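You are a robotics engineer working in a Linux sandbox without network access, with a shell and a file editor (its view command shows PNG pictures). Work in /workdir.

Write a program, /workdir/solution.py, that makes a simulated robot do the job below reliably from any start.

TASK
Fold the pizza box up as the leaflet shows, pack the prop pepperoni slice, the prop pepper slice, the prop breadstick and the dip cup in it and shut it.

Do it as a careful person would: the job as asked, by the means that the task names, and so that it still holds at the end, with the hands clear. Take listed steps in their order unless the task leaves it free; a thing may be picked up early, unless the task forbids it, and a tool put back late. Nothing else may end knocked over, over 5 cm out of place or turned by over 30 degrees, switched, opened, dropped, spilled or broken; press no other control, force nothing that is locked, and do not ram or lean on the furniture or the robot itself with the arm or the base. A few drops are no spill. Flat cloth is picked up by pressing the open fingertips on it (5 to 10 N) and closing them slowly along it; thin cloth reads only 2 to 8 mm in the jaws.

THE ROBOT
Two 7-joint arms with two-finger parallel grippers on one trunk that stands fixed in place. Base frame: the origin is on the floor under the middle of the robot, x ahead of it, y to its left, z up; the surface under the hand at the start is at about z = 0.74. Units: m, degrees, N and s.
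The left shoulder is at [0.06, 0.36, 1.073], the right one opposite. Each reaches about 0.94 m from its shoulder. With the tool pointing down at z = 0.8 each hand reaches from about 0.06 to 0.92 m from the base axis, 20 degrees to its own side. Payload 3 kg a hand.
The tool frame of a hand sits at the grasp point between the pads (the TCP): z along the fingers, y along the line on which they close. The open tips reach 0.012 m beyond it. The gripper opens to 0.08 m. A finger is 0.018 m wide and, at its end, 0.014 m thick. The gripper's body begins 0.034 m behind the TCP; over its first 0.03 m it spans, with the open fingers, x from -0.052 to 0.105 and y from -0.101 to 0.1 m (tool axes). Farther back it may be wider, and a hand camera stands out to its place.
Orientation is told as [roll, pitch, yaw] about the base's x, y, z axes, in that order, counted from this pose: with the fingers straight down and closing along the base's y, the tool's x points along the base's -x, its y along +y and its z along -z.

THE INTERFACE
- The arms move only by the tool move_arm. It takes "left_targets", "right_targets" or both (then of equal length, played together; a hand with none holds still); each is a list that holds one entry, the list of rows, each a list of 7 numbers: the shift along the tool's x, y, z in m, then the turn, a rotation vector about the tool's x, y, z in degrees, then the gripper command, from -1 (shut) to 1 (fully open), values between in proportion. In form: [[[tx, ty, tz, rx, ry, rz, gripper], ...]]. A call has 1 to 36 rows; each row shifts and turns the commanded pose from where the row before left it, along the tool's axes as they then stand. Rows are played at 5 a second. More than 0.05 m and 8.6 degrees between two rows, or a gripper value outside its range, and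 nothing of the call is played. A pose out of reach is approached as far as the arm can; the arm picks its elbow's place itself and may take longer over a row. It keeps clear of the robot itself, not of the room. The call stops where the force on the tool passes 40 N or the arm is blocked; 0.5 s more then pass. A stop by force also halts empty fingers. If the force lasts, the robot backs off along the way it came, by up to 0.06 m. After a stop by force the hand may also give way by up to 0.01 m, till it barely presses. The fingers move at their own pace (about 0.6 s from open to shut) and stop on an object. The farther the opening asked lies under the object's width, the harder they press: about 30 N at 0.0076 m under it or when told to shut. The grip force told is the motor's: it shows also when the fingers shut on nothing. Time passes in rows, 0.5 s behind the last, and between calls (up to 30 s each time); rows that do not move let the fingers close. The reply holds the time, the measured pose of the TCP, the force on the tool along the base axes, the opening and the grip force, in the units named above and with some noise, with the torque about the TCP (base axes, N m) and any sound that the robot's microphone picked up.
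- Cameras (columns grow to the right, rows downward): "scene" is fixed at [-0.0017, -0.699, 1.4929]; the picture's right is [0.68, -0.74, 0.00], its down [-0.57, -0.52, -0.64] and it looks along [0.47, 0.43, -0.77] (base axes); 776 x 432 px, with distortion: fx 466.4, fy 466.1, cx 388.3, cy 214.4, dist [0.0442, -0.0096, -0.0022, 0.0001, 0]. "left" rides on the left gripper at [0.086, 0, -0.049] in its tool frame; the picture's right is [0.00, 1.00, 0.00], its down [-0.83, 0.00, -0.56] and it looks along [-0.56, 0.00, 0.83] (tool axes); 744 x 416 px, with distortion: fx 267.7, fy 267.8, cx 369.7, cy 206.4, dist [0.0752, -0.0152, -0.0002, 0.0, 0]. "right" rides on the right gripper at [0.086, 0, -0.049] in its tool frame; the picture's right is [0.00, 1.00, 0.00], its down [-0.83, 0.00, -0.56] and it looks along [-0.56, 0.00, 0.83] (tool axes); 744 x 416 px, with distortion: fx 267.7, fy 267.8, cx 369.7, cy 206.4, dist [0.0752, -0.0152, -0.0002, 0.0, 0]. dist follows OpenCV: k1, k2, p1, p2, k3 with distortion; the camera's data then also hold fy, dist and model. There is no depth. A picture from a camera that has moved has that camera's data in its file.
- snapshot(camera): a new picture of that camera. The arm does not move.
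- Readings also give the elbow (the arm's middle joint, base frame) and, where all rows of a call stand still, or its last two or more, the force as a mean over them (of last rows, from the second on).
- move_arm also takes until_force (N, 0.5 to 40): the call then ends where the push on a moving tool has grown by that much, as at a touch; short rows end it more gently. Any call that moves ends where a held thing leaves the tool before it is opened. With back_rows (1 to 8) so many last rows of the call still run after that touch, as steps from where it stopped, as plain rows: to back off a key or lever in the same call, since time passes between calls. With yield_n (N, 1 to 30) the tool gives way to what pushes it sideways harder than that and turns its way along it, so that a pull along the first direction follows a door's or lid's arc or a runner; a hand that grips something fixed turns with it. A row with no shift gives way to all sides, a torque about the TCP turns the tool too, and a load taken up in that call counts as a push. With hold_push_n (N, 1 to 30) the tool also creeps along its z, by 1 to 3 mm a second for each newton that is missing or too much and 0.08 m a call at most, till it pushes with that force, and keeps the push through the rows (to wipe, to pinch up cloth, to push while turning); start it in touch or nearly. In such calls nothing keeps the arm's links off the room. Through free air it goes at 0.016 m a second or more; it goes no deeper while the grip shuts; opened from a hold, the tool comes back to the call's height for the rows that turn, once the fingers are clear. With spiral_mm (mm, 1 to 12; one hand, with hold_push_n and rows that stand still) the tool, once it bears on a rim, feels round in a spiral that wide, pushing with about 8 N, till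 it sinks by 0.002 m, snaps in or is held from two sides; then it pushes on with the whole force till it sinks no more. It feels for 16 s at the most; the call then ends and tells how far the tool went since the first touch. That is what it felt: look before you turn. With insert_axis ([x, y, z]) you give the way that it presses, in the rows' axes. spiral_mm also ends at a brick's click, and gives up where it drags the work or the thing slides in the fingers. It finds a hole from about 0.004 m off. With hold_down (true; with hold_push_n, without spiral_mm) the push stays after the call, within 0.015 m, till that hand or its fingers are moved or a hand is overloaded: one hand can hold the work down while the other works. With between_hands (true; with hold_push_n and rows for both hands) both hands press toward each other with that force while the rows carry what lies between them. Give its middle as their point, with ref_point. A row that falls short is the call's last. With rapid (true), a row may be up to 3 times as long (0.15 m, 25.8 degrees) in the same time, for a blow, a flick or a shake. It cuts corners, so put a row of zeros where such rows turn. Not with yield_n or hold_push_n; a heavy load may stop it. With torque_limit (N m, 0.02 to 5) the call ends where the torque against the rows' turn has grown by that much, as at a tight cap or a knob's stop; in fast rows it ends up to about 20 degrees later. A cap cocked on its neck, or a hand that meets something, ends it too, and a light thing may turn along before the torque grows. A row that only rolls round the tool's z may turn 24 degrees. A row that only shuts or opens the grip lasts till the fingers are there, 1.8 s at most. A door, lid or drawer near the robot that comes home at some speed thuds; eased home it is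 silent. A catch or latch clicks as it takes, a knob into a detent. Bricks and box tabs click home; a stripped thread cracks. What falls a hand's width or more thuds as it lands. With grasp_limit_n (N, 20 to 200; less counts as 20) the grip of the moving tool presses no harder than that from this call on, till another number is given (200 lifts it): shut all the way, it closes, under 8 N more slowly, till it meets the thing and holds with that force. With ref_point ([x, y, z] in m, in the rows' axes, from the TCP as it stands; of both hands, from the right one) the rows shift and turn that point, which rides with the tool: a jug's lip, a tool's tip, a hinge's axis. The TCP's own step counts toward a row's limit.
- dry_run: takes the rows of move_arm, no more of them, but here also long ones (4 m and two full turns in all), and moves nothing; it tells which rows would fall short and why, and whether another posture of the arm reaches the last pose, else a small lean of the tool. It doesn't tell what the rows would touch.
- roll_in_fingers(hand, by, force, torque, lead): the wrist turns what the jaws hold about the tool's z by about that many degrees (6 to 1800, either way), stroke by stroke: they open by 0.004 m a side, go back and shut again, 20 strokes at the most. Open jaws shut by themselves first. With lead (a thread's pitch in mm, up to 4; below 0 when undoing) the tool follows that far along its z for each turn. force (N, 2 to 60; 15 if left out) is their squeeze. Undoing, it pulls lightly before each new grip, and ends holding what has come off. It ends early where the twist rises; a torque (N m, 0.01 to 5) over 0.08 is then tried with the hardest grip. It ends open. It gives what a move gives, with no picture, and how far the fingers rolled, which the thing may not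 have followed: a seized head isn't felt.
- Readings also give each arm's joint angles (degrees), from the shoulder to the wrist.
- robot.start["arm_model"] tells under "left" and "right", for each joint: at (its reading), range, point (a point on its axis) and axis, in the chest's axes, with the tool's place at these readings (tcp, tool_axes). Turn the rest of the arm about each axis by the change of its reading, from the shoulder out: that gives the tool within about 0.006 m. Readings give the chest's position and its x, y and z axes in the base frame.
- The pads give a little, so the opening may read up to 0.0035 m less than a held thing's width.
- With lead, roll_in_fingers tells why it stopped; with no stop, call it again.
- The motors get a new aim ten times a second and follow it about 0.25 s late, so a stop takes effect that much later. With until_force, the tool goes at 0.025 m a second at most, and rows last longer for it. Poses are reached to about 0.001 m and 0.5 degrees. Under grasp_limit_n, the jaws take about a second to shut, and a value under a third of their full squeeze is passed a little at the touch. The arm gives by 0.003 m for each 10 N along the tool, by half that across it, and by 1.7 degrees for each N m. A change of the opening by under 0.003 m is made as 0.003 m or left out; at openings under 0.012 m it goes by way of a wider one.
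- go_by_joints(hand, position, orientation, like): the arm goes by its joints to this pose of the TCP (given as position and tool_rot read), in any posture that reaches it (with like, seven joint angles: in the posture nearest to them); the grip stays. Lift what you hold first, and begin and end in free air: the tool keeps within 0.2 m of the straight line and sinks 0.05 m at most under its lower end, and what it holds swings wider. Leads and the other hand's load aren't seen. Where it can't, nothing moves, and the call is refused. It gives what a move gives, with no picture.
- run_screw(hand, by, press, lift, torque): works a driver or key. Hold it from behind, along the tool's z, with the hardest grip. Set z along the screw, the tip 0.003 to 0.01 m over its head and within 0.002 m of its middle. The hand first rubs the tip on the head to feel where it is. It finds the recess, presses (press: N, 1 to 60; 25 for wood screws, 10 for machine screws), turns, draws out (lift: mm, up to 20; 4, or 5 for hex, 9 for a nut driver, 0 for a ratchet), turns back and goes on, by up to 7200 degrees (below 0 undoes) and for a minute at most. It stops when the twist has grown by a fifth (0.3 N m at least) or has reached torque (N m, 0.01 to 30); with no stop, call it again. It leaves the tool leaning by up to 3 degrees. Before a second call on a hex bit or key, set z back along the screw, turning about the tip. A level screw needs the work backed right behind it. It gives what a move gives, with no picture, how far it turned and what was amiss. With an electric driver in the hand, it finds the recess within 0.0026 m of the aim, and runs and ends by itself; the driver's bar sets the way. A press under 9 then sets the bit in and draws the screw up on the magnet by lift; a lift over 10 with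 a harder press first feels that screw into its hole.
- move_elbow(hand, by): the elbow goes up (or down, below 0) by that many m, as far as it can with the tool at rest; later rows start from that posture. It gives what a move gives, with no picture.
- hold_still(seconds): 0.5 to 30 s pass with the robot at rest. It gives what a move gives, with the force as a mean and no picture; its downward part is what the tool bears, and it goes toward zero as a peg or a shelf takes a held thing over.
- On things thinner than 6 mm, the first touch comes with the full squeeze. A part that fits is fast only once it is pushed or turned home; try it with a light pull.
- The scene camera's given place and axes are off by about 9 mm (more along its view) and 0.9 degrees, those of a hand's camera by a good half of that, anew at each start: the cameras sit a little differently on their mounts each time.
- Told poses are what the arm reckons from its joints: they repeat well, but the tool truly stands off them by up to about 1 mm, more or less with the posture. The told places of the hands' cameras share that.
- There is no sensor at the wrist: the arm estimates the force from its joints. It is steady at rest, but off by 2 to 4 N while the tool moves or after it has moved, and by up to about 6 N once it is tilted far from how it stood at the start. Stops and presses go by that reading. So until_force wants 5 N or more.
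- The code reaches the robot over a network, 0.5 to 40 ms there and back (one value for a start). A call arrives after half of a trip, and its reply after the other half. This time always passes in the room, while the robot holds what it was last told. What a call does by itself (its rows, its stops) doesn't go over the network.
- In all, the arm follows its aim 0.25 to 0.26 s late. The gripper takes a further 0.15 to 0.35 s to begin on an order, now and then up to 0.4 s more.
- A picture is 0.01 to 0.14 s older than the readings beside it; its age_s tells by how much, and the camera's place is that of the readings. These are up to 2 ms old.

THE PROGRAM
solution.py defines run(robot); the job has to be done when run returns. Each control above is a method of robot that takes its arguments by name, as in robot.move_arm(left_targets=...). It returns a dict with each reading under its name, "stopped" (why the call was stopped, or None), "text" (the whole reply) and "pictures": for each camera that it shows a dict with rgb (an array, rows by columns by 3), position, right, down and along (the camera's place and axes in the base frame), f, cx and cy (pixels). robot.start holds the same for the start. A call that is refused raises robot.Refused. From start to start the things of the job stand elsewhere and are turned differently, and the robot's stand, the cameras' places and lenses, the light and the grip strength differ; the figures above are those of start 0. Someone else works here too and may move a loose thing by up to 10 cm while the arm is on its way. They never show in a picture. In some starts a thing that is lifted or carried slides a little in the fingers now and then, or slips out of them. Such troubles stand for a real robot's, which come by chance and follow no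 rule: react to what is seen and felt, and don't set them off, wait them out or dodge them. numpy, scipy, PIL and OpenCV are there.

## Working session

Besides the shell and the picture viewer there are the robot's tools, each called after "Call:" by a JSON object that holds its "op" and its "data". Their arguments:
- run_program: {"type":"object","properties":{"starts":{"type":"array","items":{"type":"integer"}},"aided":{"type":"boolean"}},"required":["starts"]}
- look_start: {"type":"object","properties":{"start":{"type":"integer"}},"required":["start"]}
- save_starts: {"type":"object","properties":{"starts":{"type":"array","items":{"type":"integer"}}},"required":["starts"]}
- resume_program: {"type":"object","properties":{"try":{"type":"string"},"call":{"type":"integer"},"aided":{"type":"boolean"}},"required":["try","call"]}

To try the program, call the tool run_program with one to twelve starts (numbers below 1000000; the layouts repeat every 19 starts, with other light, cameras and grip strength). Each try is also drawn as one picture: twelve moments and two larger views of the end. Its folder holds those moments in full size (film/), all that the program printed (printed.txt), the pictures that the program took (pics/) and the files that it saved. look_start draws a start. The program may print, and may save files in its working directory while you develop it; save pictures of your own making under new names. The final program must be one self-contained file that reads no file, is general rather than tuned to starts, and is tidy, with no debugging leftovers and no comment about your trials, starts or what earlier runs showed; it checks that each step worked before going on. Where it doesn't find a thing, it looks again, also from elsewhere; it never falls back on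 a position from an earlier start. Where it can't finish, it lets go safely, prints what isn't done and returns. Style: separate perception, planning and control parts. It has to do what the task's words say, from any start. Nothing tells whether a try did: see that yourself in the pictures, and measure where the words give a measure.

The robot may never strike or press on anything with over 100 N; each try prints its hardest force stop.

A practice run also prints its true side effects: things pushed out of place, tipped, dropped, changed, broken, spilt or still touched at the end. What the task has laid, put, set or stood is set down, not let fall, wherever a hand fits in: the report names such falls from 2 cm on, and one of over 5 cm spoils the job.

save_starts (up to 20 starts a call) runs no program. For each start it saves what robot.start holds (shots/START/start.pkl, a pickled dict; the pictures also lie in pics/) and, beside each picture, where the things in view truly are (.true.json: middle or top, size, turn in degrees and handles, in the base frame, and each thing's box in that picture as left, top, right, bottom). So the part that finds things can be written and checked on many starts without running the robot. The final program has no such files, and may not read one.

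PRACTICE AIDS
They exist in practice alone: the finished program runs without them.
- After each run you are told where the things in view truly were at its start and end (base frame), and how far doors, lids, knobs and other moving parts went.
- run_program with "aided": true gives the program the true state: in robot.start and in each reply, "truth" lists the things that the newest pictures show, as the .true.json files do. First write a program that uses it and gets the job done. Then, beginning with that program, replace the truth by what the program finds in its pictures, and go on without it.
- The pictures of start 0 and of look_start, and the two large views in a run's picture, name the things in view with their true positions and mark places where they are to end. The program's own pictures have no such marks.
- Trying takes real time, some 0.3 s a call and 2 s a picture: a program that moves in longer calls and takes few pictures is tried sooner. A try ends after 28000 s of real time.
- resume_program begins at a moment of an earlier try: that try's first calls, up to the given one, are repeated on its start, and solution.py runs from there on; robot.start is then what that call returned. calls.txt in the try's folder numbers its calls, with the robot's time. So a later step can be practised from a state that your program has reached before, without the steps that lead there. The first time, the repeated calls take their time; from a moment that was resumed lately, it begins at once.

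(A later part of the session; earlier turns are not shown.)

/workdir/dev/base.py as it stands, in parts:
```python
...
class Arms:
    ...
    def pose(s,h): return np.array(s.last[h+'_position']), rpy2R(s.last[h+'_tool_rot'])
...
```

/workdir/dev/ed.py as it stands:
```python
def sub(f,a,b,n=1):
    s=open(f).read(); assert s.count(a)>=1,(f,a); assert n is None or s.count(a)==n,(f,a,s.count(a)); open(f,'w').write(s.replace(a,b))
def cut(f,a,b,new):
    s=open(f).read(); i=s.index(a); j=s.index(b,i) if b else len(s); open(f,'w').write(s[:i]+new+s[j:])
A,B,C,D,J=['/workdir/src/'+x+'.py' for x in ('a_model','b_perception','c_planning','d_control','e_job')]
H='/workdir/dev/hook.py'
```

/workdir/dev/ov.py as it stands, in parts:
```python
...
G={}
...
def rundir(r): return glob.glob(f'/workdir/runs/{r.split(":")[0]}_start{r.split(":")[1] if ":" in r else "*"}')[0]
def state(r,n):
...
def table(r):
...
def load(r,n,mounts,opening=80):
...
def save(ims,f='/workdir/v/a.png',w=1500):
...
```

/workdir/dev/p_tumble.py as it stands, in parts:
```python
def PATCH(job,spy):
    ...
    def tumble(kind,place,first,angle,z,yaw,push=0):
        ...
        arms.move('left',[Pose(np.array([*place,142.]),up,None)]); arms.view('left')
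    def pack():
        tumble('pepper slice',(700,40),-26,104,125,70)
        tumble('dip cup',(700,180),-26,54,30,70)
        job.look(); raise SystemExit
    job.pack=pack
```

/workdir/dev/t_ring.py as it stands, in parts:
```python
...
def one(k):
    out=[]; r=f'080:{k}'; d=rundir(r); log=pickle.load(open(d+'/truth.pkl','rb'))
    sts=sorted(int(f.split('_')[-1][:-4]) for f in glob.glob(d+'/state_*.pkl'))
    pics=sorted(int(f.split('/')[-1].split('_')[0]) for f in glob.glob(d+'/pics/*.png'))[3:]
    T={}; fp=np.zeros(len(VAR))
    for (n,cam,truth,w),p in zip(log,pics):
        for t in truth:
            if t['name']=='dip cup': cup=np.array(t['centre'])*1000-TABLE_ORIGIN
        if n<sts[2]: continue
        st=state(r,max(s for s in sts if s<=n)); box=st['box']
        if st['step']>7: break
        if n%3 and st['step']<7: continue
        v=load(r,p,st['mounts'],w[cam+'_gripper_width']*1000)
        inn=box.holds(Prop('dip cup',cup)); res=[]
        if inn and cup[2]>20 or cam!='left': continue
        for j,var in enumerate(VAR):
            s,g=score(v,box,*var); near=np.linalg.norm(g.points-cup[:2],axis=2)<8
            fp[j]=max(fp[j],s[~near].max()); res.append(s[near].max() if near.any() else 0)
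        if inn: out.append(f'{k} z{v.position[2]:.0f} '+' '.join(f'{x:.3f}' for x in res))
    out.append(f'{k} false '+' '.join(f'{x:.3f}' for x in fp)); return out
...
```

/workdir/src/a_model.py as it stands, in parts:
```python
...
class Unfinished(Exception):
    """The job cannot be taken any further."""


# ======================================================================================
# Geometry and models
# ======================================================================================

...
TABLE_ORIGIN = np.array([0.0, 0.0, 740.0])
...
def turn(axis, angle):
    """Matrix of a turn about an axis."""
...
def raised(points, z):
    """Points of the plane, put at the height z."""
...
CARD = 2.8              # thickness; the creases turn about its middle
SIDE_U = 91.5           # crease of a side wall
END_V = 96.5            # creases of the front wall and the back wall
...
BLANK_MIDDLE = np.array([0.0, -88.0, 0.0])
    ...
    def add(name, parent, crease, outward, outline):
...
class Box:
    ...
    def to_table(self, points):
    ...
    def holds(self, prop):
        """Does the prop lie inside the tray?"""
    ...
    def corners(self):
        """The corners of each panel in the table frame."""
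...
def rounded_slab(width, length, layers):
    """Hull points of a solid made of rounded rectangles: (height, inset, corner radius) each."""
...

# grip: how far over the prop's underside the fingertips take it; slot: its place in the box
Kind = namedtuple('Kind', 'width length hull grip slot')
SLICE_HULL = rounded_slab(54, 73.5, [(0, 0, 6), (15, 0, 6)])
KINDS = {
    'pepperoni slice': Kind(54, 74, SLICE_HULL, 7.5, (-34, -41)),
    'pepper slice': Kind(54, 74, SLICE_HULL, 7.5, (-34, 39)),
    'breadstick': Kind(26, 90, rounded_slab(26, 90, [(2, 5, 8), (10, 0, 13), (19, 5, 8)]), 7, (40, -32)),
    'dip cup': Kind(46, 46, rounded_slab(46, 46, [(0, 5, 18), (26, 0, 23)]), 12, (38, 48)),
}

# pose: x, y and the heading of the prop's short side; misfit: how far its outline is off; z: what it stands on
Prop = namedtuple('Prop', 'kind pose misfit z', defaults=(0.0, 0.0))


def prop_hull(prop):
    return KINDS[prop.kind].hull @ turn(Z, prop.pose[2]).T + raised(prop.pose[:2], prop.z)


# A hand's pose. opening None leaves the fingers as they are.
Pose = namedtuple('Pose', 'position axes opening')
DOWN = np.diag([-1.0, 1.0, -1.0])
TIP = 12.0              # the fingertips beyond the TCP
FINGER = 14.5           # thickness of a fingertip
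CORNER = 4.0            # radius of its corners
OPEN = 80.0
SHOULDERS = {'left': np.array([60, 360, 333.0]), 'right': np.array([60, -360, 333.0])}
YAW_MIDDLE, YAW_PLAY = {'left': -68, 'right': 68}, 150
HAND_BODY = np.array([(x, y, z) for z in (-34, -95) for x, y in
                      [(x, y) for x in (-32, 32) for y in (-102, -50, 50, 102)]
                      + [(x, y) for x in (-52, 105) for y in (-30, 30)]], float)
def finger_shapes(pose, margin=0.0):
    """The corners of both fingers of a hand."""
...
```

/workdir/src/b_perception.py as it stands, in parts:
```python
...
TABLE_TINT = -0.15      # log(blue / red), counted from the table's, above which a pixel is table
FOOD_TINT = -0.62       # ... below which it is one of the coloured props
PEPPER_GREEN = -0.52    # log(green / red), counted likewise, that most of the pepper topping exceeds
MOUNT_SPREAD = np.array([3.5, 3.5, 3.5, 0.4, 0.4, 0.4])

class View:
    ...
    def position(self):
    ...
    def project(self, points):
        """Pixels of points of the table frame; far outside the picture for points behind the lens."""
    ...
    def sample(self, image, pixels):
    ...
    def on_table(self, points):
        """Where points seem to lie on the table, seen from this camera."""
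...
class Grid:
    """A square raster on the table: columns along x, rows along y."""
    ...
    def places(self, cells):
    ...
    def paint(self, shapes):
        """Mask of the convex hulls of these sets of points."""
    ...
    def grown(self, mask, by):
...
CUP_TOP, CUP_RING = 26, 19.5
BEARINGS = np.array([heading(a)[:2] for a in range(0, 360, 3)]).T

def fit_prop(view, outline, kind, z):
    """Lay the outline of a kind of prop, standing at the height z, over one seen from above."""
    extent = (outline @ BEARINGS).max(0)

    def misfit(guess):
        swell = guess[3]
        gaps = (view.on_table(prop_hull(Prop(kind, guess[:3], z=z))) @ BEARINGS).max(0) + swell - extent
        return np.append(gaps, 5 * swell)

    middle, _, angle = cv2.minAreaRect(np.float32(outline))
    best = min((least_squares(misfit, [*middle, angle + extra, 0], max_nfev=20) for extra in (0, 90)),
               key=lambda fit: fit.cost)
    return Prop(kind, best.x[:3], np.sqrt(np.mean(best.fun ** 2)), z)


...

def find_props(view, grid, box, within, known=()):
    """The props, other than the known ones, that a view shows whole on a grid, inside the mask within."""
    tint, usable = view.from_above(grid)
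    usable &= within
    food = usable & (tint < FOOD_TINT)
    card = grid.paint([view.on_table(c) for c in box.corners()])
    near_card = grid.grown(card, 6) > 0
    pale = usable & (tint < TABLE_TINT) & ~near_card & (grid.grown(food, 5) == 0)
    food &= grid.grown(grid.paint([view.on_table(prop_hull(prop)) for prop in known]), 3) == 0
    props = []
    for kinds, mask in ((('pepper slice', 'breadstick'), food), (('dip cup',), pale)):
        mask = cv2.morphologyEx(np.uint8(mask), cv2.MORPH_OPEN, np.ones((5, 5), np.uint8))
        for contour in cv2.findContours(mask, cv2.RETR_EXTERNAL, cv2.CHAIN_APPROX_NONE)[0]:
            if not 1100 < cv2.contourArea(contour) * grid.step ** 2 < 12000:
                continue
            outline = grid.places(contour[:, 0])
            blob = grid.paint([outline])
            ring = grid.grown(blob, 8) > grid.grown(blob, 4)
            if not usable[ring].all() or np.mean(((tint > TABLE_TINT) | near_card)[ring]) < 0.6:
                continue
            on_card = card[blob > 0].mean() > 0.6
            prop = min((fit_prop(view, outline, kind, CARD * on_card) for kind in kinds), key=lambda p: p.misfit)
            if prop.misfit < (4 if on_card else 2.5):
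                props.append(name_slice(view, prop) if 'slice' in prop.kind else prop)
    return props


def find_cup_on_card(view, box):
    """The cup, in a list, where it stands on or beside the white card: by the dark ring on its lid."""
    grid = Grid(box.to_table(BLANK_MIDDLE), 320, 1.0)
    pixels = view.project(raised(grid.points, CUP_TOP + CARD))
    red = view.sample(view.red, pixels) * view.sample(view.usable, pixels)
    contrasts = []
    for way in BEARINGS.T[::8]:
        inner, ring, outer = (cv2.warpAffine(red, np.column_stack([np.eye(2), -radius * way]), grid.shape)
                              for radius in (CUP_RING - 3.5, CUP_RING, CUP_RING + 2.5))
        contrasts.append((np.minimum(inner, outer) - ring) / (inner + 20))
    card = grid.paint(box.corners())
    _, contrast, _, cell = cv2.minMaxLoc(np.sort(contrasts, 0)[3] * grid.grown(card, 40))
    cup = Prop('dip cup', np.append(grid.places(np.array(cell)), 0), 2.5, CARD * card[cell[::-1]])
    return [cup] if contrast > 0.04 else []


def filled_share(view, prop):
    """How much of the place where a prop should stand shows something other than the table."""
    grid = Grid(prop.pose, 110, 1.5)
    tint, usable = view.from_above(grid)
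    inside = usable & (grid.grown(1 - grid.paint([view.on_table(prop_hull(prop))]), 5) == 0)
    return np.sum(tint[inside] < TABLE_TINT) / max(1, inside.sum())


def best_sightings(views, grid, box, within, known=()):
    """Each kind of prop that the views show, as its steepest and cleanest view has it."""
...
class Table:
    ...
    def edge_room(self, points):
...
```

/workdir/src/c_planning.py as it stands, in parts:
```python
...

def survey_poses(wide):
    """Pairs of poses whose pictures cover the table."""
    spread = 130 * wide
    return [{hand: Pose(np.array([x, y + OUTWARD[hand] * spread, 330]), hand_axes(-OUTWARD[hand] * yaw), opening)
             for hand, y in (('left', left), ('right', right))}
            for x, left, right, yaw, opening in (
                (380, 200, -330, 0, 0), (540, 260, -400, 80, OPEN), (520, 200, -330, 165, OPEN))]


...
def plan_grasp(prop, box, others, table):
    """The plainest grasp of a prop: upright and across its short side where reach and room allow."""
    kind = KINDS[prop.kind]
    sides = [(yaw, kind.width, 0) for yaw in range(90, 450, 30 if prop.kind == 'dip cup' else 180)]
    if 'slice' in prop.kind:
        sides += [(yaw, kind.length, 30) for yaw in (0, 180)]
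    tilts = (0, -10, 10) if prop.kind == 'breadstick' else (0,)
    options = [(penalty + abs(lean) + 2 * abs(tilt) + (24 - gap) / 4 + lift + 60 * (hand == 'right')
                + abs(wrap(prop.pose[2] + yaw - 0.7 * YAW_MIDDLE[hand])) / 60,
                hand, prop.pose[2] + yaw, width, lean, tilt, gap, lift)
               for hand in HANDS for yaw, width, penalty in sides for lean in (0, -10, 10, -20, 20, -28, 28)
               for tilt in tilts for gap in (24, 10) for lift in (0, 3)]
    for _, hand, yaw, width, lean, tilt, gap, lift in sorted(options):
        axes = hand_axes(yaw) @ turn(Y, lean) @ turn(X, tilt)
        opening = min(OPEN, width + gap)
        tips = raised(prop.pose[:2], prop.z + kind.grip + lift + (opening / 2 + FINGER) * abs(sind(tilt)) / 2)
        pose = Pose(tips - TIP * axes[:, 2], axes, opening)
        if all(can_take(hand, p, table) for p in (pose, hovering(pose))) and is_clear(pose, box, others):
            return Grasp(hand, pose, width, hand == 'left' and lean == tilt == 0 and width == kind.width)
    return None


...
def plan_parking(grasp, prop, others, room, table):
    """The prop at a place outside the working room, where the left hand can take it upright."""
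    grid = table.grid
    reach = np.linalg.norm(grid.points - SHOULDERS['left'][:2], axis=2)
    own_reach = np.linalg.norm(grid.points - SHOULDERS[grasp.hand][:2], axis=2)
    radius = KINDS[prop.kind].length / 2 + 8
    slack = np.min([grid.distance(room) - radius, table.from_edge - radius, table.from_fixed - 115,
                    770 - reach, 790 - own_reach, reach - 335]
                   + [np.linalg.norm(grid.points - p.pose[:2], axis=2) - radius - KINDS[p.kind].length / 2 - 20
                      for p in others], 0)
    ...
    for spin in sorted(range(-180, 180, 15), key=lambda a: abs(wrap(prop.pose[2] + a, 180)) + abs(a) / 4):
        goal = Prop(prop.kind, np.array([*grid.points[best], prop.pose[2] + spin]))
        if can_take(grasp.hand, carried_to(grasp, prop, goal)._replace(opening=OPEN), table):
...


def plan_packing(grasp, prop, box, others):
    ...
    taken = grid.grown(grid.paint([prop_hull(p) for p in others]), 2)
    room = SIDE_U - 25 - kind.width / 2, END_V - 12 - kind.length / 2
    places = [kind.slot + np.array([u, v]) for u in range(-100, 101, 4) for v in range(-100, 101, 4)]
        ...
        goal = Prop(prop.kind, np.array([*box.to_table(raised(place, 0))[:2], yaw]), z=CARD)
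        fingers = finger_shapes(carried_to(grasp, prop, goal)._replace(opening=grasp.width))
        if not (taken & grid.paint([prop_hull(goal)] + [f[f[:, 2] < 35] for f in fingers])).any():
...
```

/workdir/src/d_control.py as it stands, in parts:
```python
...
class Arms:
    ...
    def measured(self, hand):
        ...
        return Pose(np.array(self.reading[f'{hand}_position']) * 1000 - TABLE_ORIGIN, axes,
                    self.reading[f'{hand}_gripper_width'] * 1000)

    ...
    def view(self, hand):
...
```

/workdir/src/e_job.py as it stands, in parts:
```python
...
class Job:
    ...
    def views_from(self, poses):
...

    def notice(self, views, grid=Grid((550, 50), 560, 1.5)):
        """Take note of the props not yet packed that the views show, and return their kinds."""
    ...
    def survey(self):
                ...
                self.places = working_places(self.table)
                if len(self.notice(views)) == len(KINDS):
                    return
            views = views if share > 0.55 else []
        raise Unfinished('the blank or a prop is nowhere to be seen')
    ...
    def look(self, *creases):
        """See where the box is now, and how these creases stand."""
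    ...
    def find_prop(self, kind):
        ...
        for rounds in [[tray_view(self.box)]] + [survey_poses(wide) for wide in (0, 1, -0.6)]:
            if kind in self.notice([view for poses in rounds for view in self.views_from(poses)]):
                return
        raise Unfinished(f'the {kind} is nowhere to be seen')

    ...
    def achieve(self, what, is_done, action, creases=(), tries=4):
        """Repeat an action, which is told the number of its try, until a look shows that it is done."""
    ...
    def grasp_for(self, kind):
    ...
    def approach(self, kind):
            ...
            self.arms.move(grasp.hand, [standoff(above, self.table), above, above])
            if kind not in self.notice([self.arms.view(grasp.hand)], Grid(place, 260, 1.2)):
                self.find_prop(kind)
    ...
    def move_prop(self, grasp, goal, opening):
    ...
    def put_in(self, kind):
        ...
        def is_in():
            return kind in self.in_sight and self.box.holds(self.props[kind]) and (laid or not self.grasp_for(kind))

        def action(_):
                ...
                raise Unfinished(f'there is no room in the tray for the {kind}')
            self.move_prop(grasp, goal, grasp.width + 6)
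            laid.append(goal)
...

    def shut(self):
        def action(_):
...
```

```bash
cd /workdir; python - <<'E'
import cv2,glob,numpy as np
f=sorted(glob.glob('runs/089_start20/pics/*left.png'))[-4:]; print(f)
ims=[cv2.imread(x) for x in f]
cv2.imwrite('v/a.png',np.vstack([np.hstack(ims[:2]),np.hstack(ims[2:])]))
E
```

```text
['runs/089_start20/pics/724_left.png', 'runs/089_start20/pics/727_left.png', 'runs/089_start20/pics/745_left.png', 'runs/089_start20/pics/754_left.png']
```

View /workdir/v/a.png

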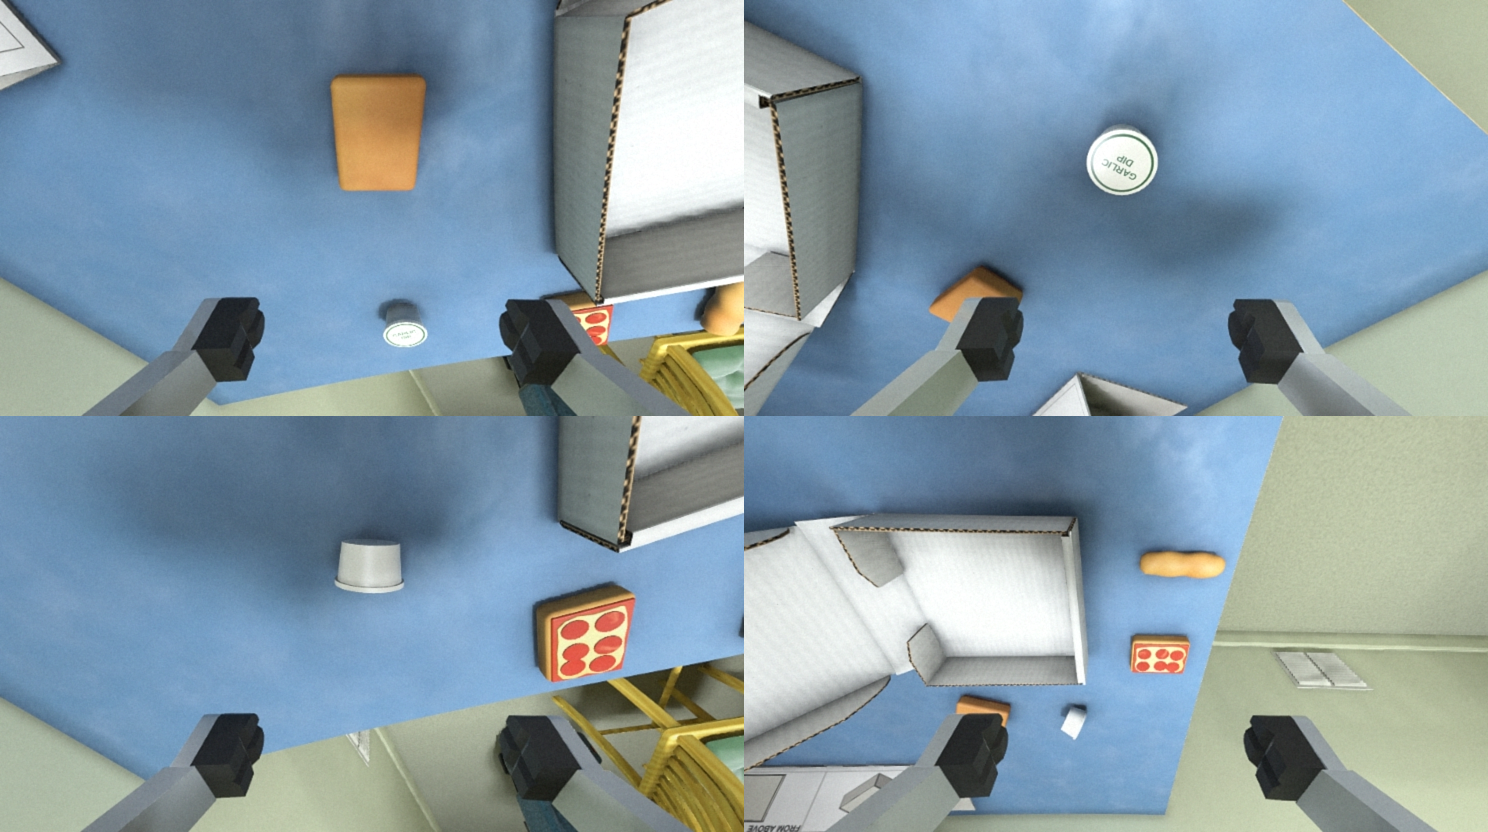

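```bash
cd /workdir; python - <<'E'
import sys; sys.path.insert(0,'/workdir/dev')
from ed import *
cut(A,"# grip: how far over","# A hand's pose.",'''# grip: how far over the prop's underside the fingertips take it; slot: its place in the box
Shape = namedtuple('Shape', 'width length hull grip slot')
SLICE_HULL = rounded_slab(54, 73.5, [(0, 0, 6), (15, 0, 6)])
CUP_HULL = rounded_slab(46, 46, [(0, 5, 18), (26, 0, 23)])
KINDS = {
    'pepperoni slice': Shape(54, 74, SLICE_HULL, 7.5, (-34, -41)),
    'pepper slice': Shape(54, 74, SLICE_HULL, 7.5, (-34, 39)),
    'breadstick': Shape(26, 90, rounded_slab(26, 90, [(2, 5, 8), (10, 0, 13), (19, 5, 8)]), 7, (40, -32)),
    'dip cup': Shape(46, 46, CUP_HULL, 12, (38, 48)),
}
TIPPED_CUP = Shape(26, 46, (CUP_HULL - 13 * Z) @ turn(Y, 79).T + 20 * Z, 12, (38, 48))


class Prop(namedtuple('Prop', 'kind pose misfit z tipped', defaults=(0.0, 0.0, False))):
    """pose: x, y and the heading of its short side; misfit: how far its outline is off; z: what it stands on."""

    @property
    def shape(self):
        return TIPPED_CUP if self.tipped else KINDS[self.kind]

    @property
    def hull(self):
        return self.shape.hull @ turn(Z, self.pose[2]).T + raised(self.pose[:2], self.z)

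    def put_at(self, place, angle, z):
        return self._replace(pose=np.array([*place[:2], angle]), z=z)


''')
import re
for f in (B,C,J):
    s=open(f).read(); s=re.sub(r'prop_hull\((\w+)\)',r'\1.hull',s); s=re.sub(r'KINDS\[(prop|p)\.kind\]',r'\1.shape',s); open(f,'w').write(s)
cut(B,"def fit_prop(","def find_props",'''def fit_prop(view, outline, prop):
    """Lay the outline of a prop over one seen from above."""
    extent = (outline @ BEARINGS).max(0)

    def misfit(guess):
        swell = guess[3]
        gaps = (view.on_table(prop._replace(pose=guess[:3]).hull) @ BEARINGS).max(0) + swell - extent
        return np.append(gaps, 5 * swell)

    middle, _, angle = cv2.minAreaRect(np.float32(outline))
    best = min((least_squares(misfit, [*middle, angle + extra, 0], max_nfev=20)
                for extra in range(0, 360 if prop.tipped else 180, 90)), key=lambda fit: fit.cost)
    return prop._replace(pose=best.x[:3], misfit=np.sqrt(np.mean(best.fun ** 2)))


def name_slice(view, prop):
    """Tell the slices apart by their topping: green rings or red discs. One that lies face down has no name."""
    topping = np.array([(x, y, prop.z + 16) for x in np.arange(-20, 21, 1.0) for y in np.arange(-29, 30, 1.0)])
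    pixels = view.project(topping @ turn(Z, prop.pose[2]).T + raised(prop.pose[:2], 0))
    low, quarter, high = np.percentile(view.sample(view.greenness, pixels), [8, 25, 92])
    STAT.append((high - low, quarter))
    if high - low < PLAIN_CRUST:
        return prop._replace(kind='slice')
    return prop._replace(kind='pepper slice' if quarter > PEPPER_GREEN else 'pepperoni slice')


''')
sub(B,"""    for kinds, mask in ((('pepper slice', 'breadstick'), food), (('dip cup',), pale)):""",
"""    for mask, options in ((food, [('pepper slice', False), ('breadstick', False)]),
                          (pale, [('dip cup', False), ('dip cup', True)])):""")
sub(B,"if not 1100 < cv2","if not 900 < cv2")
sub(B,"""            prop = min((fit_prop(view, outline, kind, CARD * on_card) for kind in kinds), key=lambda p: p.misfit)
""","""            fits = [fit_prop(view, outline, Prop(kind, None, 0.0, CARD * on_card, tipped)) for kind, tipped in options]
            STAT.append(fits)
            prop = min(fits, key=lambda fit: fit.misfit + 0.7 * fit.tipped)
""")
sub(B,"MOUNT_SPREAD =","PLAIN_CRUST = 0.12      # ... by less than which it varies over a slice's underside\nSTAT=[]\nMOUNT_SPREAD =")
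E
cat > dev/t_tumble.py <<'E'
import sys; sys.path.insert(0,'/workdir/dev')
from ov import *
from multiprocessing import Pool
cv2.setNumThreads(1)
def one(r):
    d=rundir(r); log=pickle.load(open(d+'/truth.pkl','rb')); rr=r if not r.startswith('089') else '084:20'
    sts=sorted(int(f.split('_')[-1][:-4]) for f in glob.glob(rundir(rr)+'/state_*.pkl'))
    pics=sorted(int(f.split('/')[-1].split('_')[0]) for f in glob.glob(d+'/pics/*.png'))[-len(log):]
    T=table(rr); out=[]; grid=Grid((550,50),560,1.5); within=T.edge_room(grid.points)>4
    for (n,cam,truth,w),p in zip(log,pics):
        if not w: continue
        st=state(rr,max([s for s in sts if s<=min(n,651 if rr!=r else 9999)] or sts[:1]))
        if st['step']>7 or (1<st['step']<7 and n%4): continue
        v=load(r,p,st['mounts'],w[cam+'_gripper_width']*1000); G['STAT'].clear()
        find_props(v,grid,st['box'],within); S=G['STAT']
        for i,s in enumerate(S):
            if isinstance(s,list):
                b=min(s,key=lambda q:q.misfit)
                tr=[t['name'] for t in truth if 'centre' in t and 'box' not in t['name'] and np.linalg.norm(np.array(t['centre'][:2])*1000-b.pose[:2])<15]
                dist=np.linalg.norm(v.position-raised(b.pose[:2],0))
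                if s[0].kind=='dip cup':
                    if b.misfit<2.5: out.append(('cup',r,p,tr[:1],dist,s[0].misfit,s[1].misfit))
                elif i+1<len(S) and isinstance(S[i+1],tuple): out.append(('slice',r,p,tr[:1],dist,*S[i+1]))
    return out
runs=['089:20']+[f'084:{k}' for k in (3,15,16,17,18,20,21,25,27,28,29,33)]
pickle.dump(sum(Pool(7).map(one,runs),[]),open('/tmp/tumble.pkl','wb'))
E
time python dev/t_tumble.py; python - <<'E'
import pickle,numpy as np
np.set_printoptions(precision=2,suppress=True,linewidth=200)
R=pickle.load(open('/tmp/tumble.pkl','rb'))
for x in R:
    if x[1][:3]=='089': print(x[0],x[2],x[3],np.array(x[4:]))
R=[x for x in R if x[1][:3]!='089']
for name in ('prop pepper slice','prop pepperoni slice'):
    a=np.array([x[4:] for x in R if x[0]=='slice' and x[3]==[name]])
    for lo,hi in ((0,260),(260,450),(450,900)):
        b=a[(a[:,0]>lo)&(a[:,0]<=hi)]; print(name,lo,len(b),'spread',np.percentile(b[:,1],[0,5,50,100]),'q',np.percentile(b[:,2],[0,5,95,100]))
c=[x for x in R if x[0]=='cup']; print(len(c))
for x in c:
    if x[3]!=['dip cup'] or x[5]>x[6]+0.2: print(x[1:4],np.array(x[4:]))
E
```

```text
slice 707 ['prop pepper slice'] [199.03   0.55  -0.44]
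slice 724 ['prop pepper slice'] [195.42   0.06  -0.59]
cup 724 ['dip cup'] [331.81   0.71   1.96]
cup 727 ['dip cup'] [198.42   0.36   1.66]
cup 745 ['dip cup'] [196.19   2.72   0.62]
slice 754 ['prop pepperoni slice'] [376.64   0.79  -0.98]
cup 754 ['dip cup'] [470.36   3.3    1.66]
cup 755 ['dip cup'] [675.35   3.72   0.87]
prop pepper slice 0 42 spread [0.33 0.41 0.53 0.87] q [-0.48 -0.46 -0.39 -0.38]
prop pepper slice 260 29 spread [0.14 0.15 0.2  0.66] q [-0.45 -0.4  -0.21 -0.2 ]
prop pepper slice 450 111 spread [0.12 0.16 0.25 0.51] q [-0.39 -0.38 -0.21 -0.18]
prop pepperoni slice 0 57 spread [0.54 0.64 0.84 1.02] q [-1.31 -1.26 -0.92 -0.86]
prop pepperoni slice 260 55 spread [0.41 0.53 0.8  0.97] q [-1.19 -1.11 -0.8  -0.72]
prop pepperoni slice 450 75 spread [0.43 0.49 0.63 0.91] q [-1.16 -1.06 -0.76 -0.71]
219
('084:18', 92, []) [290.42   3.98   2.26]
('084:18', 871, ['dip cup']) [225.16   1.85   1.18]
('084:18', 874, ['dip cup']) [208.09   1.72   1.24]
('084:18', 877, ['dip cup']) [121.92   2.65   2.42]
('084:18', 905, []) [124.18   2.34   2.05]
('084:20', 149, []) [300.04   3.95   1.46]
real	0m44.331s
user	1m14.497s
sys	0m11.512s
```

```bash
cd /workdir; python - <<'E'
import sys; sys.path.insert(0,'dev')
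from ov import *
ims=[]
for r,p in (('084:18',92),('084:20',149)):
    sts=sorted(int(f.split('_')[-1][:-4]) for f in glob.glob(rundir(r)+'/state_*.pkl')); print(sts)
    log=pickle.load(open(rundir(r)+'/truth.pkl','rb')); pics=sorted(int(f.split('/')[-1].split('_')[0]) for f in glob.glob(rundir(r)+'/pics/*.png'))[-len(log):]
    n=log[pics.index(p)][0]; st=state(r,max(s for s in sts if s<=n)); print(n)
    v=load(r,p,st['mounts']); T=table(r); grid=Grid((550,50),560,1.5)
    im=v.rgb[...,::-1].copy()
    for q in find_props(v,grid,st['box'],T.edge_room(grid.points)>4):
        print(q)
        for x in v.project(q.hull): cv2.circle(im,tuple(np.int32(x)),1,(0,0,255),-1)
    ims.append(im)
save(ims)
E
```

```text
[26, 34, 59, 82, 124, 172, 219, 266, 313, 398, 417, 467, 517, 564, 599, 627, 656, 687, 719, 752, 783, 813, 846, 875]
81
Prop(kind='dip cup', pose=array([378.9,  29.6, 272.5]), misfit=np.float64(2.259179015302195), z=np.float64(0.0), tipped=True)
Prop(kind='dip cup', pose=array([737.7,  28.8, 178.8]), misfit=np.float64(0.7644305927852582), z=np.float64(0.0), tipped=False)
[26, 34, 84, 107, 132, 174, 222, 269, 316, 363, 450, 469, 519, 569, 616, 651, 680, 711, 740, 769, 814]
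131
Prop(kind='pepper slice', pose=array([711.7,  86.3,  58.8]), misfit=np.float64(1.1051794653124698), z=np.float64(0.0), tipped=False)
Prop(kind='dip cup', pose=array([411.2,  61.2, 360. ]), misfit=np.float64(1.4627245834034905), z=np.float64(0.0), tipped=True)
```

View /workdir/v/a.png

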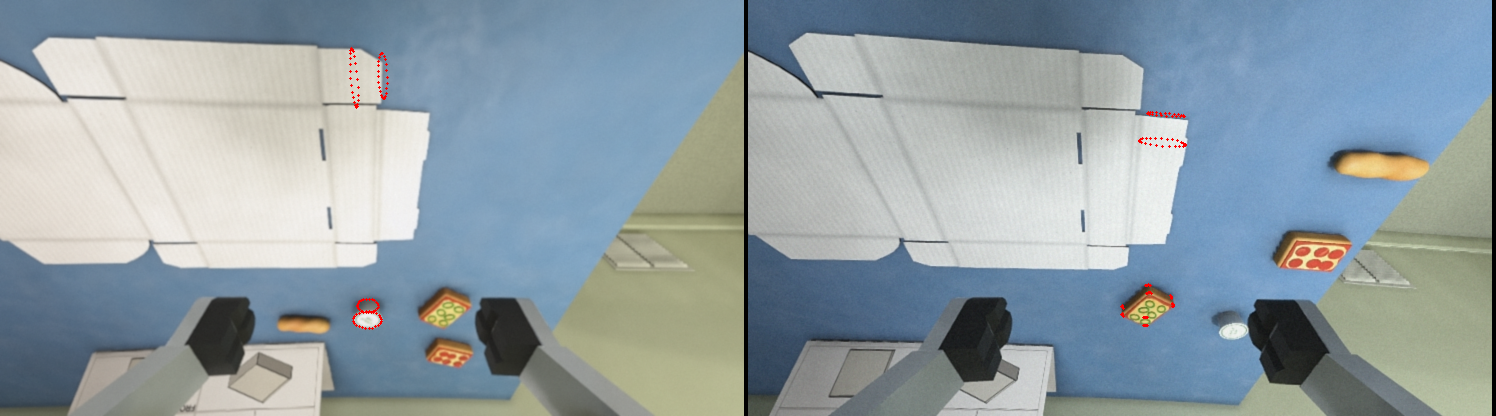

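```bash
cd /workdir; python - <<'E'
import sys; sys.path.insert(0,'/workdir/dev')
from ed import *
cut(A,"TIPPED_CUP = ","    @property\n    def hull",'''TUMBLED_CUP = {
    'on its side': Shape(26, 46, (CUP_HULL - 13 * Z) @ turn(Y, 79).T + 20 * Z, 12, (38, 48)),
    'on its lid': Shape(46, 46, 26 * Z - CUP_HULL, 6, (38, 48)),
}


class Prop(namedtuple('Prop', 'kind pose misfit z tumbled', defaults=(0.0, 0.0, None))):
    """pose: x, y and the heading of its short side; misfit: how far its outline is off; z: what it stands on."""

    @property
    def shape(self):
        return TUMBLED_CUP[self.tumbled] if self.tumbled else KINDS[self.kind]

''')
sub(B,"range(0, 360 if prop.tipped else 180, 90)","range(0, 360 if prop.tumbled else 180, 90)")
cut(B,"    low, quarter, high =","def find_props",'''    low, quarter, high = np.percentile(view.sample(view.greenness, pixels), [8, 25, 92])
    kind, least_contrast = ('pepper slice', 0.1) if quarter > PEPPER_GREEN else ('pepperoni slice', 0.3)
    return prop._replace(kind=kind if high - low > least_contrast else 'slice')


''')
sub(B,"PLAIN_CRUST = 0.12      # ... by less than which it varies over a slice's underside\nSTAT=[]\n","")
sub(B,"""    for mask, options in ((food, [('pepper slice', False), ('breadstick', False)]),
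                          (pale, [('dip cup', False), ('dip cup', True)])):""","""    for kinds, mask in ((('pepper slice', 'breadstick'), food), (('dip cup',), pale)):""")
cut(B,"            fits = [fit_prop(","            if prop.misfit <","""            options = [Prop(kind, None, z=CARD * on_card) for kind in kinds]
            if mask_is_pale and np.mean(tint[ring] > TABLE_TINT) > 0.8:
                options += [Prop('dip cup', None, tumbled=way) for way in TUMBLED_CUP]
            prop = min((fit_prop(view, outline, option) for option in options),
                       key=lambda fit: fit.misfit + 0.5 * bool(fit.tumbled))
""".replace('mask_is_pale',"'dip cup' in kinds"))
cut(B,"def find_cup_on_card","def filled_share",'''def find_cup_on_card(view, box):
    """The cup, in a list, where it stands on or beside the white card.

    It shows by the dark ring on its lid or, upside down, by its bright round bottom.
    """
    grid = Grid(box.to_table(BLANK_MIDDLE), 320, 1.0)
    pixels = view.project(raised(grid.points, CUP_TOP + CARD))
    red = view.sample(view.red, pixels) * view.sample(view.usable, pixels)
    rings, discs = [], []
    for way in BEARINGS.T[::8]:
        inner, ring, outer = (cv2.warpAffine(red, np.column_stack([np.eye(2), -radius * way]), grid.shape)
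                              for radius in (CUP_RING - 3.5, CUP_RING, CUP_RING + 2.5))
        rings.append((np.minimum(inner, outer) - ring) / (inner + 20))
        discs.append((inner - np.maximum(ring, outer)) / (inner + 20))
    card = grid.paint(box.corners())
    for contrasts, tumbled in ((rings, None), (discs, 'on its lid')):
        _, contrast, _, cell = cv2.minMaxLoc(np.sort(contrasts, 0)[3] * grid.grown(card, 40))
        STAT.append((contrast, grid.places(np.array(cell))))
        if contrast > 0.04 and 0:
            return [Prop('dip cup', np.append(grid.places(np.array(cell)), 0), 2.5, CARD * card[cell[::-1]], tumbled)]
    return []


STAT=[]
''')
E
cat > dev/t_disc.py <<'E'
import sys; sys.path.insert(0,'/workdir/dev')
from ov import *
from multiprocessing import Pool
cv2.setNumThreads(1)
def one(r):
    d=rundir(r); log=pickle.load(open(d+'/truth.pkl','rb')); rr=r
    sts=sorted(int(f.split('_')[-1][:-4]) for f in glob.glob(rundir(rr)+'/state_*.pkl'))
    pics=sorted(int(f.split('/')[-1].split('_')[0]) for f in glob.glob(d+'/pics/*.png'))[-len(log):]
    out=[]; cup=np.zeros(3)
    for (n,cam,truth,w),p in zip(log,pics):
        for t in truth:
            if t['name']=='dip cup': cup=np.array(t['centre'])*1000-TABLE_ORIGIN
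        if not w: continue
        st=state(rr,max([s for s in sts if s<=n+3] or sts[:1]))
        if (1<st['step']<7 and n%3): continue
        v=load(r,p,st['mounts'],w[cam+'_gripper_width']*1000); G['STAT'].clear()
        find_cup_on_card(v,st['box']); S=G['STAT']
        out.append((r,p,cam,st['step'],int(v.position[2]),st['box'].holds(Prop('dip cup',cup)),*[(round(c,3),np.linalg.norm(q-cup[:2])<6) for c,q in S]))
    return out
runs=[f'084:{k}' for k in (3,15,16,17,18,20,21,25,27,28,29,33)]
R=sum(Pool(7).map(one,runs),[])
print(len(R))
for x in R:
    if x[0]=='084:18' and x[1]>915: print(x)
for k in (6,7): print('false',sorted([(x[k][0],x[0],x[1]) for x in R if not x[k][1]])[-6:])
print('upright in box',[(x[4],x[6][0],x[7][0]) for x in R if x[5] and x[0]!='084:18' and x[2]=='left' and x[6][1]])
E
time python dev/t_disc.py
```

```text
927
('084:18', 921, 'left', 7, 188, np.True_, (0.0, np.False_), (0.272, np.True_))
('084:18', 928, 'left', 7, 285, np.True_, (0.0, np.False_), (0.127, np.False_))
('084:18', 929, 'right', 7, 340, np.True_, (0.017, np.False_), (0.169, np.True_))
('084:18', 936, 'left', 7, 188, np.True_, (0.002, np.False_), (0.153, np.True_))
('084:18', 937, 'right', 7, 340, np.True_, (0.001, np.False_), (0.172, np.True_))
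('084:18', 946, 'left', 7, 376, np.True_, (0.0, np.False_), (0.099, np.True_))
('084:18', 947, 'right', 7, 379, np.True_, (0.0, np.False_), (0.167, np.True_))
('084:18', 956, 'left', 7, 375, np.True_, (-0.0, np.False_), (0.196, np.True_))
('084:18', 957, 'right', 7, 379, np.True_, (0.0, np.False_), (0.047, np.False_))
('084:18', 966, 'left', 7, 375, np.True_, (0.0, np.False_), (0.234, np.True_))
('084:18', 967, 'right', 7, 379, np.True_, (0.003, np.False_), (0.182, np.True_))
('084:18', 974, 'left', 7, 376, np.True_, (-0.0, np.False_), (0.113, np.True_))
('084:18', 975, 'right', 7, 378, np.True_, (0.0, np.False_), (0.038, np.False_))
('084:18', 982, 'left', 7, 377, np.True_, (0.0, np.False_), (0.086, np.True_))
('084:18', 983, 'right', 7, 377, np.True_, (0.0, np.False_), (0.021, np.False_))
('084:18', 991, 'left', 7, 376, np.True_, (0.0, np.False_), (0.178, np.True_))
('084:18', 992, 'right', 7, 378, np.True_, (0.001, np.False_), (0.037, np.False_))
('084:18', 1003, 'left', 7, 376, np.True_, (-0.0, np.False_), (0.082, np.True_))
('084:18', 1004, 'right', 7, 379, np.True_, (0.0, np.False_), (0.132, np.True_))
('084:18', 1013, 'left', 7, 376, np.True_, (-0.0, np.False_), (0.222, np.True_))
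('084:18', 1014, 'right', 7, 379, np.True_, (0.0, np.False_), (0.028, np.False_))
('084:18', 1021, 'left', 7, 375, np.True_, (0.0, np.False_), (0.156, np.True_))
('084:18', 1022, 'right', 7, 378, np.True_, (0.001, np.False_), (0.14, np.True_))
false [(0.005, '084:33', 168), (0.005, '084:33', 197), (0.006, '084:16', 149), (0.006, '084:3', 175), (0.008, '084:33', 138), (0.017, '084:18', 929)]
false [(0.15, '084:16', 28), (0.151, '084:20', 122), (0.152, '084:25', 947), (0.156, '084:17', 821), (0.156, '084:20', 790), (0.171, '084:20', 820)]
upright in box [(190, 0.347, 0.123), (289, 0.143, 0.135), (185, 0.165, 0.118), (284, 0.053, 0.134), (191, 0.084, 0.081), (290, 0.154, 0.083), (194, 0.354, 0.117), (293, 0.111, 0.156), (184, 0.274, 0.055), (282, 0.156, 0.171), (180, 0.286, 0.059), (278, 0.146, 0.109), (189, 0.336, 0.086), (286, 0.17, 0.122), (187, 0.236, 0.109), (286, 0.037, 0.144), (193, 0.31, 0.093), (292, 0.108, 0.117), (191, 0.23, 0.11), (289, 0.174, 0.141), (191, 0.278, 0.065), (290, 0.245, 0.093)]
real	2m12.702s
user	3m59.608s
sys	0m19.949s
```

```bash
cd /workdir; python - <<'E'
import sys; sys.path.insert(0,'/workdir/dev')
from ed import *
sub(B,"""    for contrasts, tumbled in ((rings, None), (discs, 'on its lid')):
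        _, contrast, _, cell = cv2.minMaxLoc(np.sort(contrasts, 0)[3] * grid.grown(card, 40))
""","""    bottom = 1 - grid.grown(1 - grid.paint(box.corners()[:1]), 20)
    for contrasts, tumbled, area in ((rings, None, grid.grown(card, 40)), (discs, 'on its lid', bottom)):
        _, contrast, _, cell = cv2.minMaxLoc(np.sort(contrasts, 0)[3] * area)
""")
sub('dev/t_disc.py',"np.linalg.norm(q-cup[:2])<6","np.linalg.norm(q-cup[:2])<9")
sub('dev/t_disc.py',"(x[k][0],x[0],x[1]) for x in R if not x[k][1]])[-6:]","(x[k][0],*x[:5]) for x in R if not x[k][1]])[-16:]")
sub('dev/t_disc.py',"print(x)\n","print(x[4],x[7][0],int(x[7][1]),end='; ')\n")
sub('dev/t_disc.py',"for k in (6,7)","for k in (7,)")
E
python dev/t_disc.py | head -2
```

```text
927
188 0.272 1; 285 0.127 0; 340 0.169 1; 188 0.153 1; 340 0.172 1; 376 0.099 1; 379 0.167 1; 375 0.196 1; 379 0.009 0; 375 0.234 1; 379 0.182 1; 376 0.113 1; 378 0.008 0; 377 0.086 1; 377 0.016 0; 376 0.178 1; 378 0.016 0; 376 0.082 1; 379 0.132 1; 376 0.222 1; 379 0.015 0; 375 0.156 1; 378 0.14 1; false [(0.129, '084:15', 840, 'right', 7, 333), (0.129, '084:28', 865, 'left', 7, 291), (0.132, '084:27', 872, 'left', 7, 285), (0.135, '084:17', 791, 'left', 7, 292), (0.135, '084:27', 962, 'right', 8, 332), (0.135, '084:3', 844, 'left', 8, 289), (0.136, '084:29', 880, 'left', 7, 289), (0.141, '084:29', 910, 'left', 7, 289), (0.141, '084:29', 943, 'left', 8, 289), (0.146, '084:33', 993, 'right', 8, 336), (0.147, '084:27', 931, 'right', 7, 332), (0.149, '084:21', 966, 'right', 7, 339), (0.152, '084:25', 947, 'left', 7, 286), (0.156, '084:17', 821, 'left', 8, 293), (0.156, '084:20', 790, 'left', 7, 283), (0.171, '084:20', 820, 'left', 8, 282)]
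```

```bash
cd /workdir; python - <<'E'
import sys; sys.path.insert(0,'/workdir/dev')
from ed import *
sub(B,"""    bottom = 1 - grid.grown(1 - grid.paint(box.corners()[:1]), 20)
""","""    bottom = 1 - grid.grown((grid.paint(box.corners()[:1]) == 0) | (view.sample(view.tint, pixels) < FOOD_TINT), 14)
""")
E
python dev/t_disc.py | head -2
```

```text
927
188 0.272 1; 285 0.113 1; 340 0.169 1; 188 0.153 1; 340 0.172 1; 376 0.099 1; 379 0.167 1; 375 0.196 1; 379 0.009 0; 375 0.234 1; 379 0.182 1; 376 0.113 1; 378 0.007 0; 377 0.086 1; 377 0.016 0; 376 0.178 1; 378 0.016 0; 376 0.082 1; 379 0.132 1; 376 0.222 1; 379 0.017 0; 375 0.156 1; 378 0.14 1; false [(0.031, '084:18', 825, 'left', 7, 188), (0.032, '084:21', 1000, 'left', 7, 180), (0.032, '084:27', 844, 'left', 7, 186), (0.032, '084:33', 963, 'right', 7, 336), (0.033, '084:15', 843, 'left', 7, 189), (0.033, '084:21', 987, 'left', 7, 179), (0.034, '084:18', 835, 'right', 7, 340), (0.034, '084:21', 910, 'left', 7, 179), (0.034, '084:33', 870, 'right', 7, 336), (0.035, '084:18', 865, 'right', 7, 340), (0.036, '084:16', 1034, 'left', 7, 193), (0.036, '084:17', 468, 'left', 5, 194), (0.037, '084:33', 932, 'right', 7, 337), (0.038, '084:15', 250, 'left', 2, 144), (0.055, '084:28', 45, 'left', 1, 105), (0.057, '084:27', 761, 'left', 7, 97)]
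```

```bash
cd /workdir; python - <<'E'
import sys; sys.path.insert(0,'/workdir/dev')
from ed import *
cut(B,"    card = grid.paint(box.corners())\n    bottom","def filled_share",'''    card, bottom = grid.paint(box.corners()), grid.paint(box.corners()[:1])
    bare_bottom = 1 - grid.grown((bottom == 0) | (view.sample(view.tint, pixels) < FOOD_TINT), 14)
    for contrasts, area, least, tumbled in ((rings, grid.grown(card, 40), 0.04, None),
                                            (discs, bare_bottom, 0.08, 'on its lid')):
        _, contrast, _, cell = cv2.minMaxLoc(np.sort(contrasts, 0)[3] * area)
        if contrast > least:
            return [Prop('dip cup', np.append(grid.places(np.array(cell)), 0), 2.5, CARD * card[cell[::-1]], tumbled)]
    return []


''')
sub(A,'''    """The job cannot be taken any further."""
''','''    """The job cannot be taken any further."""


class Unseen(Unfinished):
    """A prop is not to be found."""
''')
cut(C,"    kind = KINDS" if "    kind = KINDS" in open(C).read() else "    kind = prop.shape\n","    tilts =",'''    shape = prop.shape
    sides = [(yaw, shape.width, 0) for yaw in range(90, 450, 30 if shape.width == shape.length else 180)]
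    if 'slice' in prop.kind:
        sides += [(yaw, shape.length, 30) for yaw in (0, 180)]
''')
sub(C,"prop.z + kind.grip","prop.z + shape.grip")
sub(C,"width == kind.width)","width == shape.width)")
sub(C,"goal = Prop(prop.kind, np.array([*grid.points[best], prop.pose[2] + spin]))","goal = prop.put_at(grid.points[best], prop.pose[2] + spin, 0.0)")
sub(C,"kind, grid = prop.shape, Grid","shape, grid = prop.shape, Grid")
cut(C,"    room = SIDE_U - 25","        fingers = finger_shapes(carried",'''    room = SIDE_U - 25 - shape.width / 2, END_V - 12 - shape.length / 2
    shifts = sorted(((u, v) for u in range(-100, 101, 4) for v in range(-100, 101, 4)), key=np.linalg.norm)
    for place in (place for place in np.add(shape.slot, shifts) if np.all(np.abs(place) < room)):
        goal = prop.put_at(box.to_table(raised(place, 0)), yaw, CARD)
''')
cut(J,"    def notice(","    def survey",'''    def notice(self, views, wanted='', grid=Grid((550, 50), 560, 1.5)):
        """Take note of the props not yet packed that the views show; is the wanted one among them?"""
        seen = best_sightings(views, grid, self.box, self.table.edge_room(grid.points) > 4,
                              [self.props[kind] for kind in self.packed])
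        if 'slice' in seen and 'slice' in wanted:
            seen.setdefault(wanted, seen['slice']._replace(kind=wanted))
        for kind in (seen.keys() & KINDS.keys()) - self.packed:
            self.props[kind] = seen[kind]
            self.in_sight.add(kind)
        return wanted in seen

''')
sub(J,"""                if len(self.notice(views)) == len(KINDS):
""","""                self.notice(views)
                if len(self.props) == len(KINDS):
""")
sub(J,"if kind in self.notice([view for poses in rounds for view in self.views_from(poses)]):","if self.notice([view for poses in rounds for view in self.views_from(poses)], kind):")
sub(J,"raise Unfinished(f'the {kind} is nowhere","raise Unseen(f'the {kind} is nowhere")
sub(J,"if kind not in self.notice([self.arms.view(grasp.hand)], Grid(place, 260, 1.2)):","if not self.notice([self.arms.view(grasp.hand)], kind, Grid(place, 260, 1.2)):")
cut(J,"            self.move_prop(grasp, goal, grasp.width + 6)","    def shut(",'''            progress.add('taken')
            self.move_prop(grasp, goal, grasp.width + 6)
            progress.add('laid')
            self.notice([self.arms.view(grasp.hand)], kind, Grid(self.box.origin, 200, 1.2))

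        progress = set()
        try:
            self.achieve(f'pack the {kind}', is_in, action, tries=6)
        except Unseen:
            if not progress:
                raise
            print(f'Not sure: the {kind} was taken to the tray and is off the table, but cannot be made out in it.')

''')
sub(J,"""            return kind in self.in_sight and self.box.holds(self.props[kind]) and (laid or not self.grasp_for(kind))
""","""            return (kind in self.in_sight and self.box.holds(self.props[kind])
                    and ('laid' in progress or not self.grasp_for(kind)))
""")
sub(J,"    def notice(self, views, wanted='', grid=Grid((550, 50), 560, 1.5)):\n        \"\"\"Take note of the props not yet packed that the views show; is the wanted one among them?\"\"\"",
"    def notice(self, views, wanted='', grid=Grid((550, 50), 560, 1.5)):\n        \"\"\"Take note of the props not yet packed that the views show; is the wanted one among them?\n\n        A slice that lies face down is taken for the wanted one.\n        \"\"\"")
E
grep -n "prop_hull\|\.tipped\|Kind\b" src/*.py; sed -n '/^def find_props/,/^def find_cup/p' src/b_perception.py
cat >> dev/p_tumble.py <<'E'
E
python - <<'E'
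import sys; sys.path.insert(0,'/workdir/dev')
from ed import *
f='/workdir/dev/p_tumble.py'
sub(f,"job.look(); raise SystemExit","job.look(); pk()")
sub(f,"    def pack():","    pk=job.pack\n    def pack():")
E
python dev/build.py dev resume=084:20:651 patch=p_tumble.py
```

```text
def find_props(view, grid, box, within, known=()):
    """The props, other than the known ones, that a view shows whole on a grid, inside the mask within."""
    tint, usable = view.from_above(grid)
    usable &= within
    food = usable & (tint < FOOD_TINT)
    card = grid.paint([view.on_table(c) for c in box.corners()])
    near_card = grid.grown(card, 6) > 0
    pale = usable & (tint < TABLE_TINT) & ~near_card & (grid.grown(food, 5) == 0)
    food &= grid.grown(grid.paint([view.on_table(prop.hull) for prop in known]), 3) == 0
    props = []
    for kinds, mask in ((('pepper slice', 'breadstick'), food), (('dip cup',), pale)):
        mask = cv2.morphologyEx(np.uint8(mask), cv2.MORPH_OPEN, np.ones((5, 5), np.uint8))
        for contour in cv2.findContours(mask, cv2.RETR_EXTERNAL, cv2.CHAIN_APPROX_NONE)[0]:
            if not 900 < cv2.contourArea(contour) * grid.step ** 2 < 12000:
                continue
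            outline = grid.places(contour[:, 0])
            blob = grid.paint([outline])
            ring = grid.grown(blob, 8) > grid.grown(blob, 4)
            if not usable[ring].all() or np.mean(((tint > TABLE_TINT) | near_card)[ring]) < 0.6:
                continue
            on_card = card[blob > 0].mean() > 0.6
            options = [Prop(kind, None, z=CARD * on_card) for kind in kinds]
            if 'dip cup' in kinds and np.mean(tint[ring] > TABLE_TINT) > 0.8:
                options += [Prop('dip cup', None, tumbled=way) for way in TUMBLED_CUP]
            prop = min((fit_prop(view, outline, option) for option in options),
                       key=lambda fit: fit.misfit + 0.5 * bool(fit.tumbled))
            if prop.misfit < (4 if on_card else 2.5):
                props.append(name_slice(view, prop) if 'slice' in prop.kind else prop)
    return props


def find_cup_on_card(view, box):
084_start20 651 step 7
2075 lines
```

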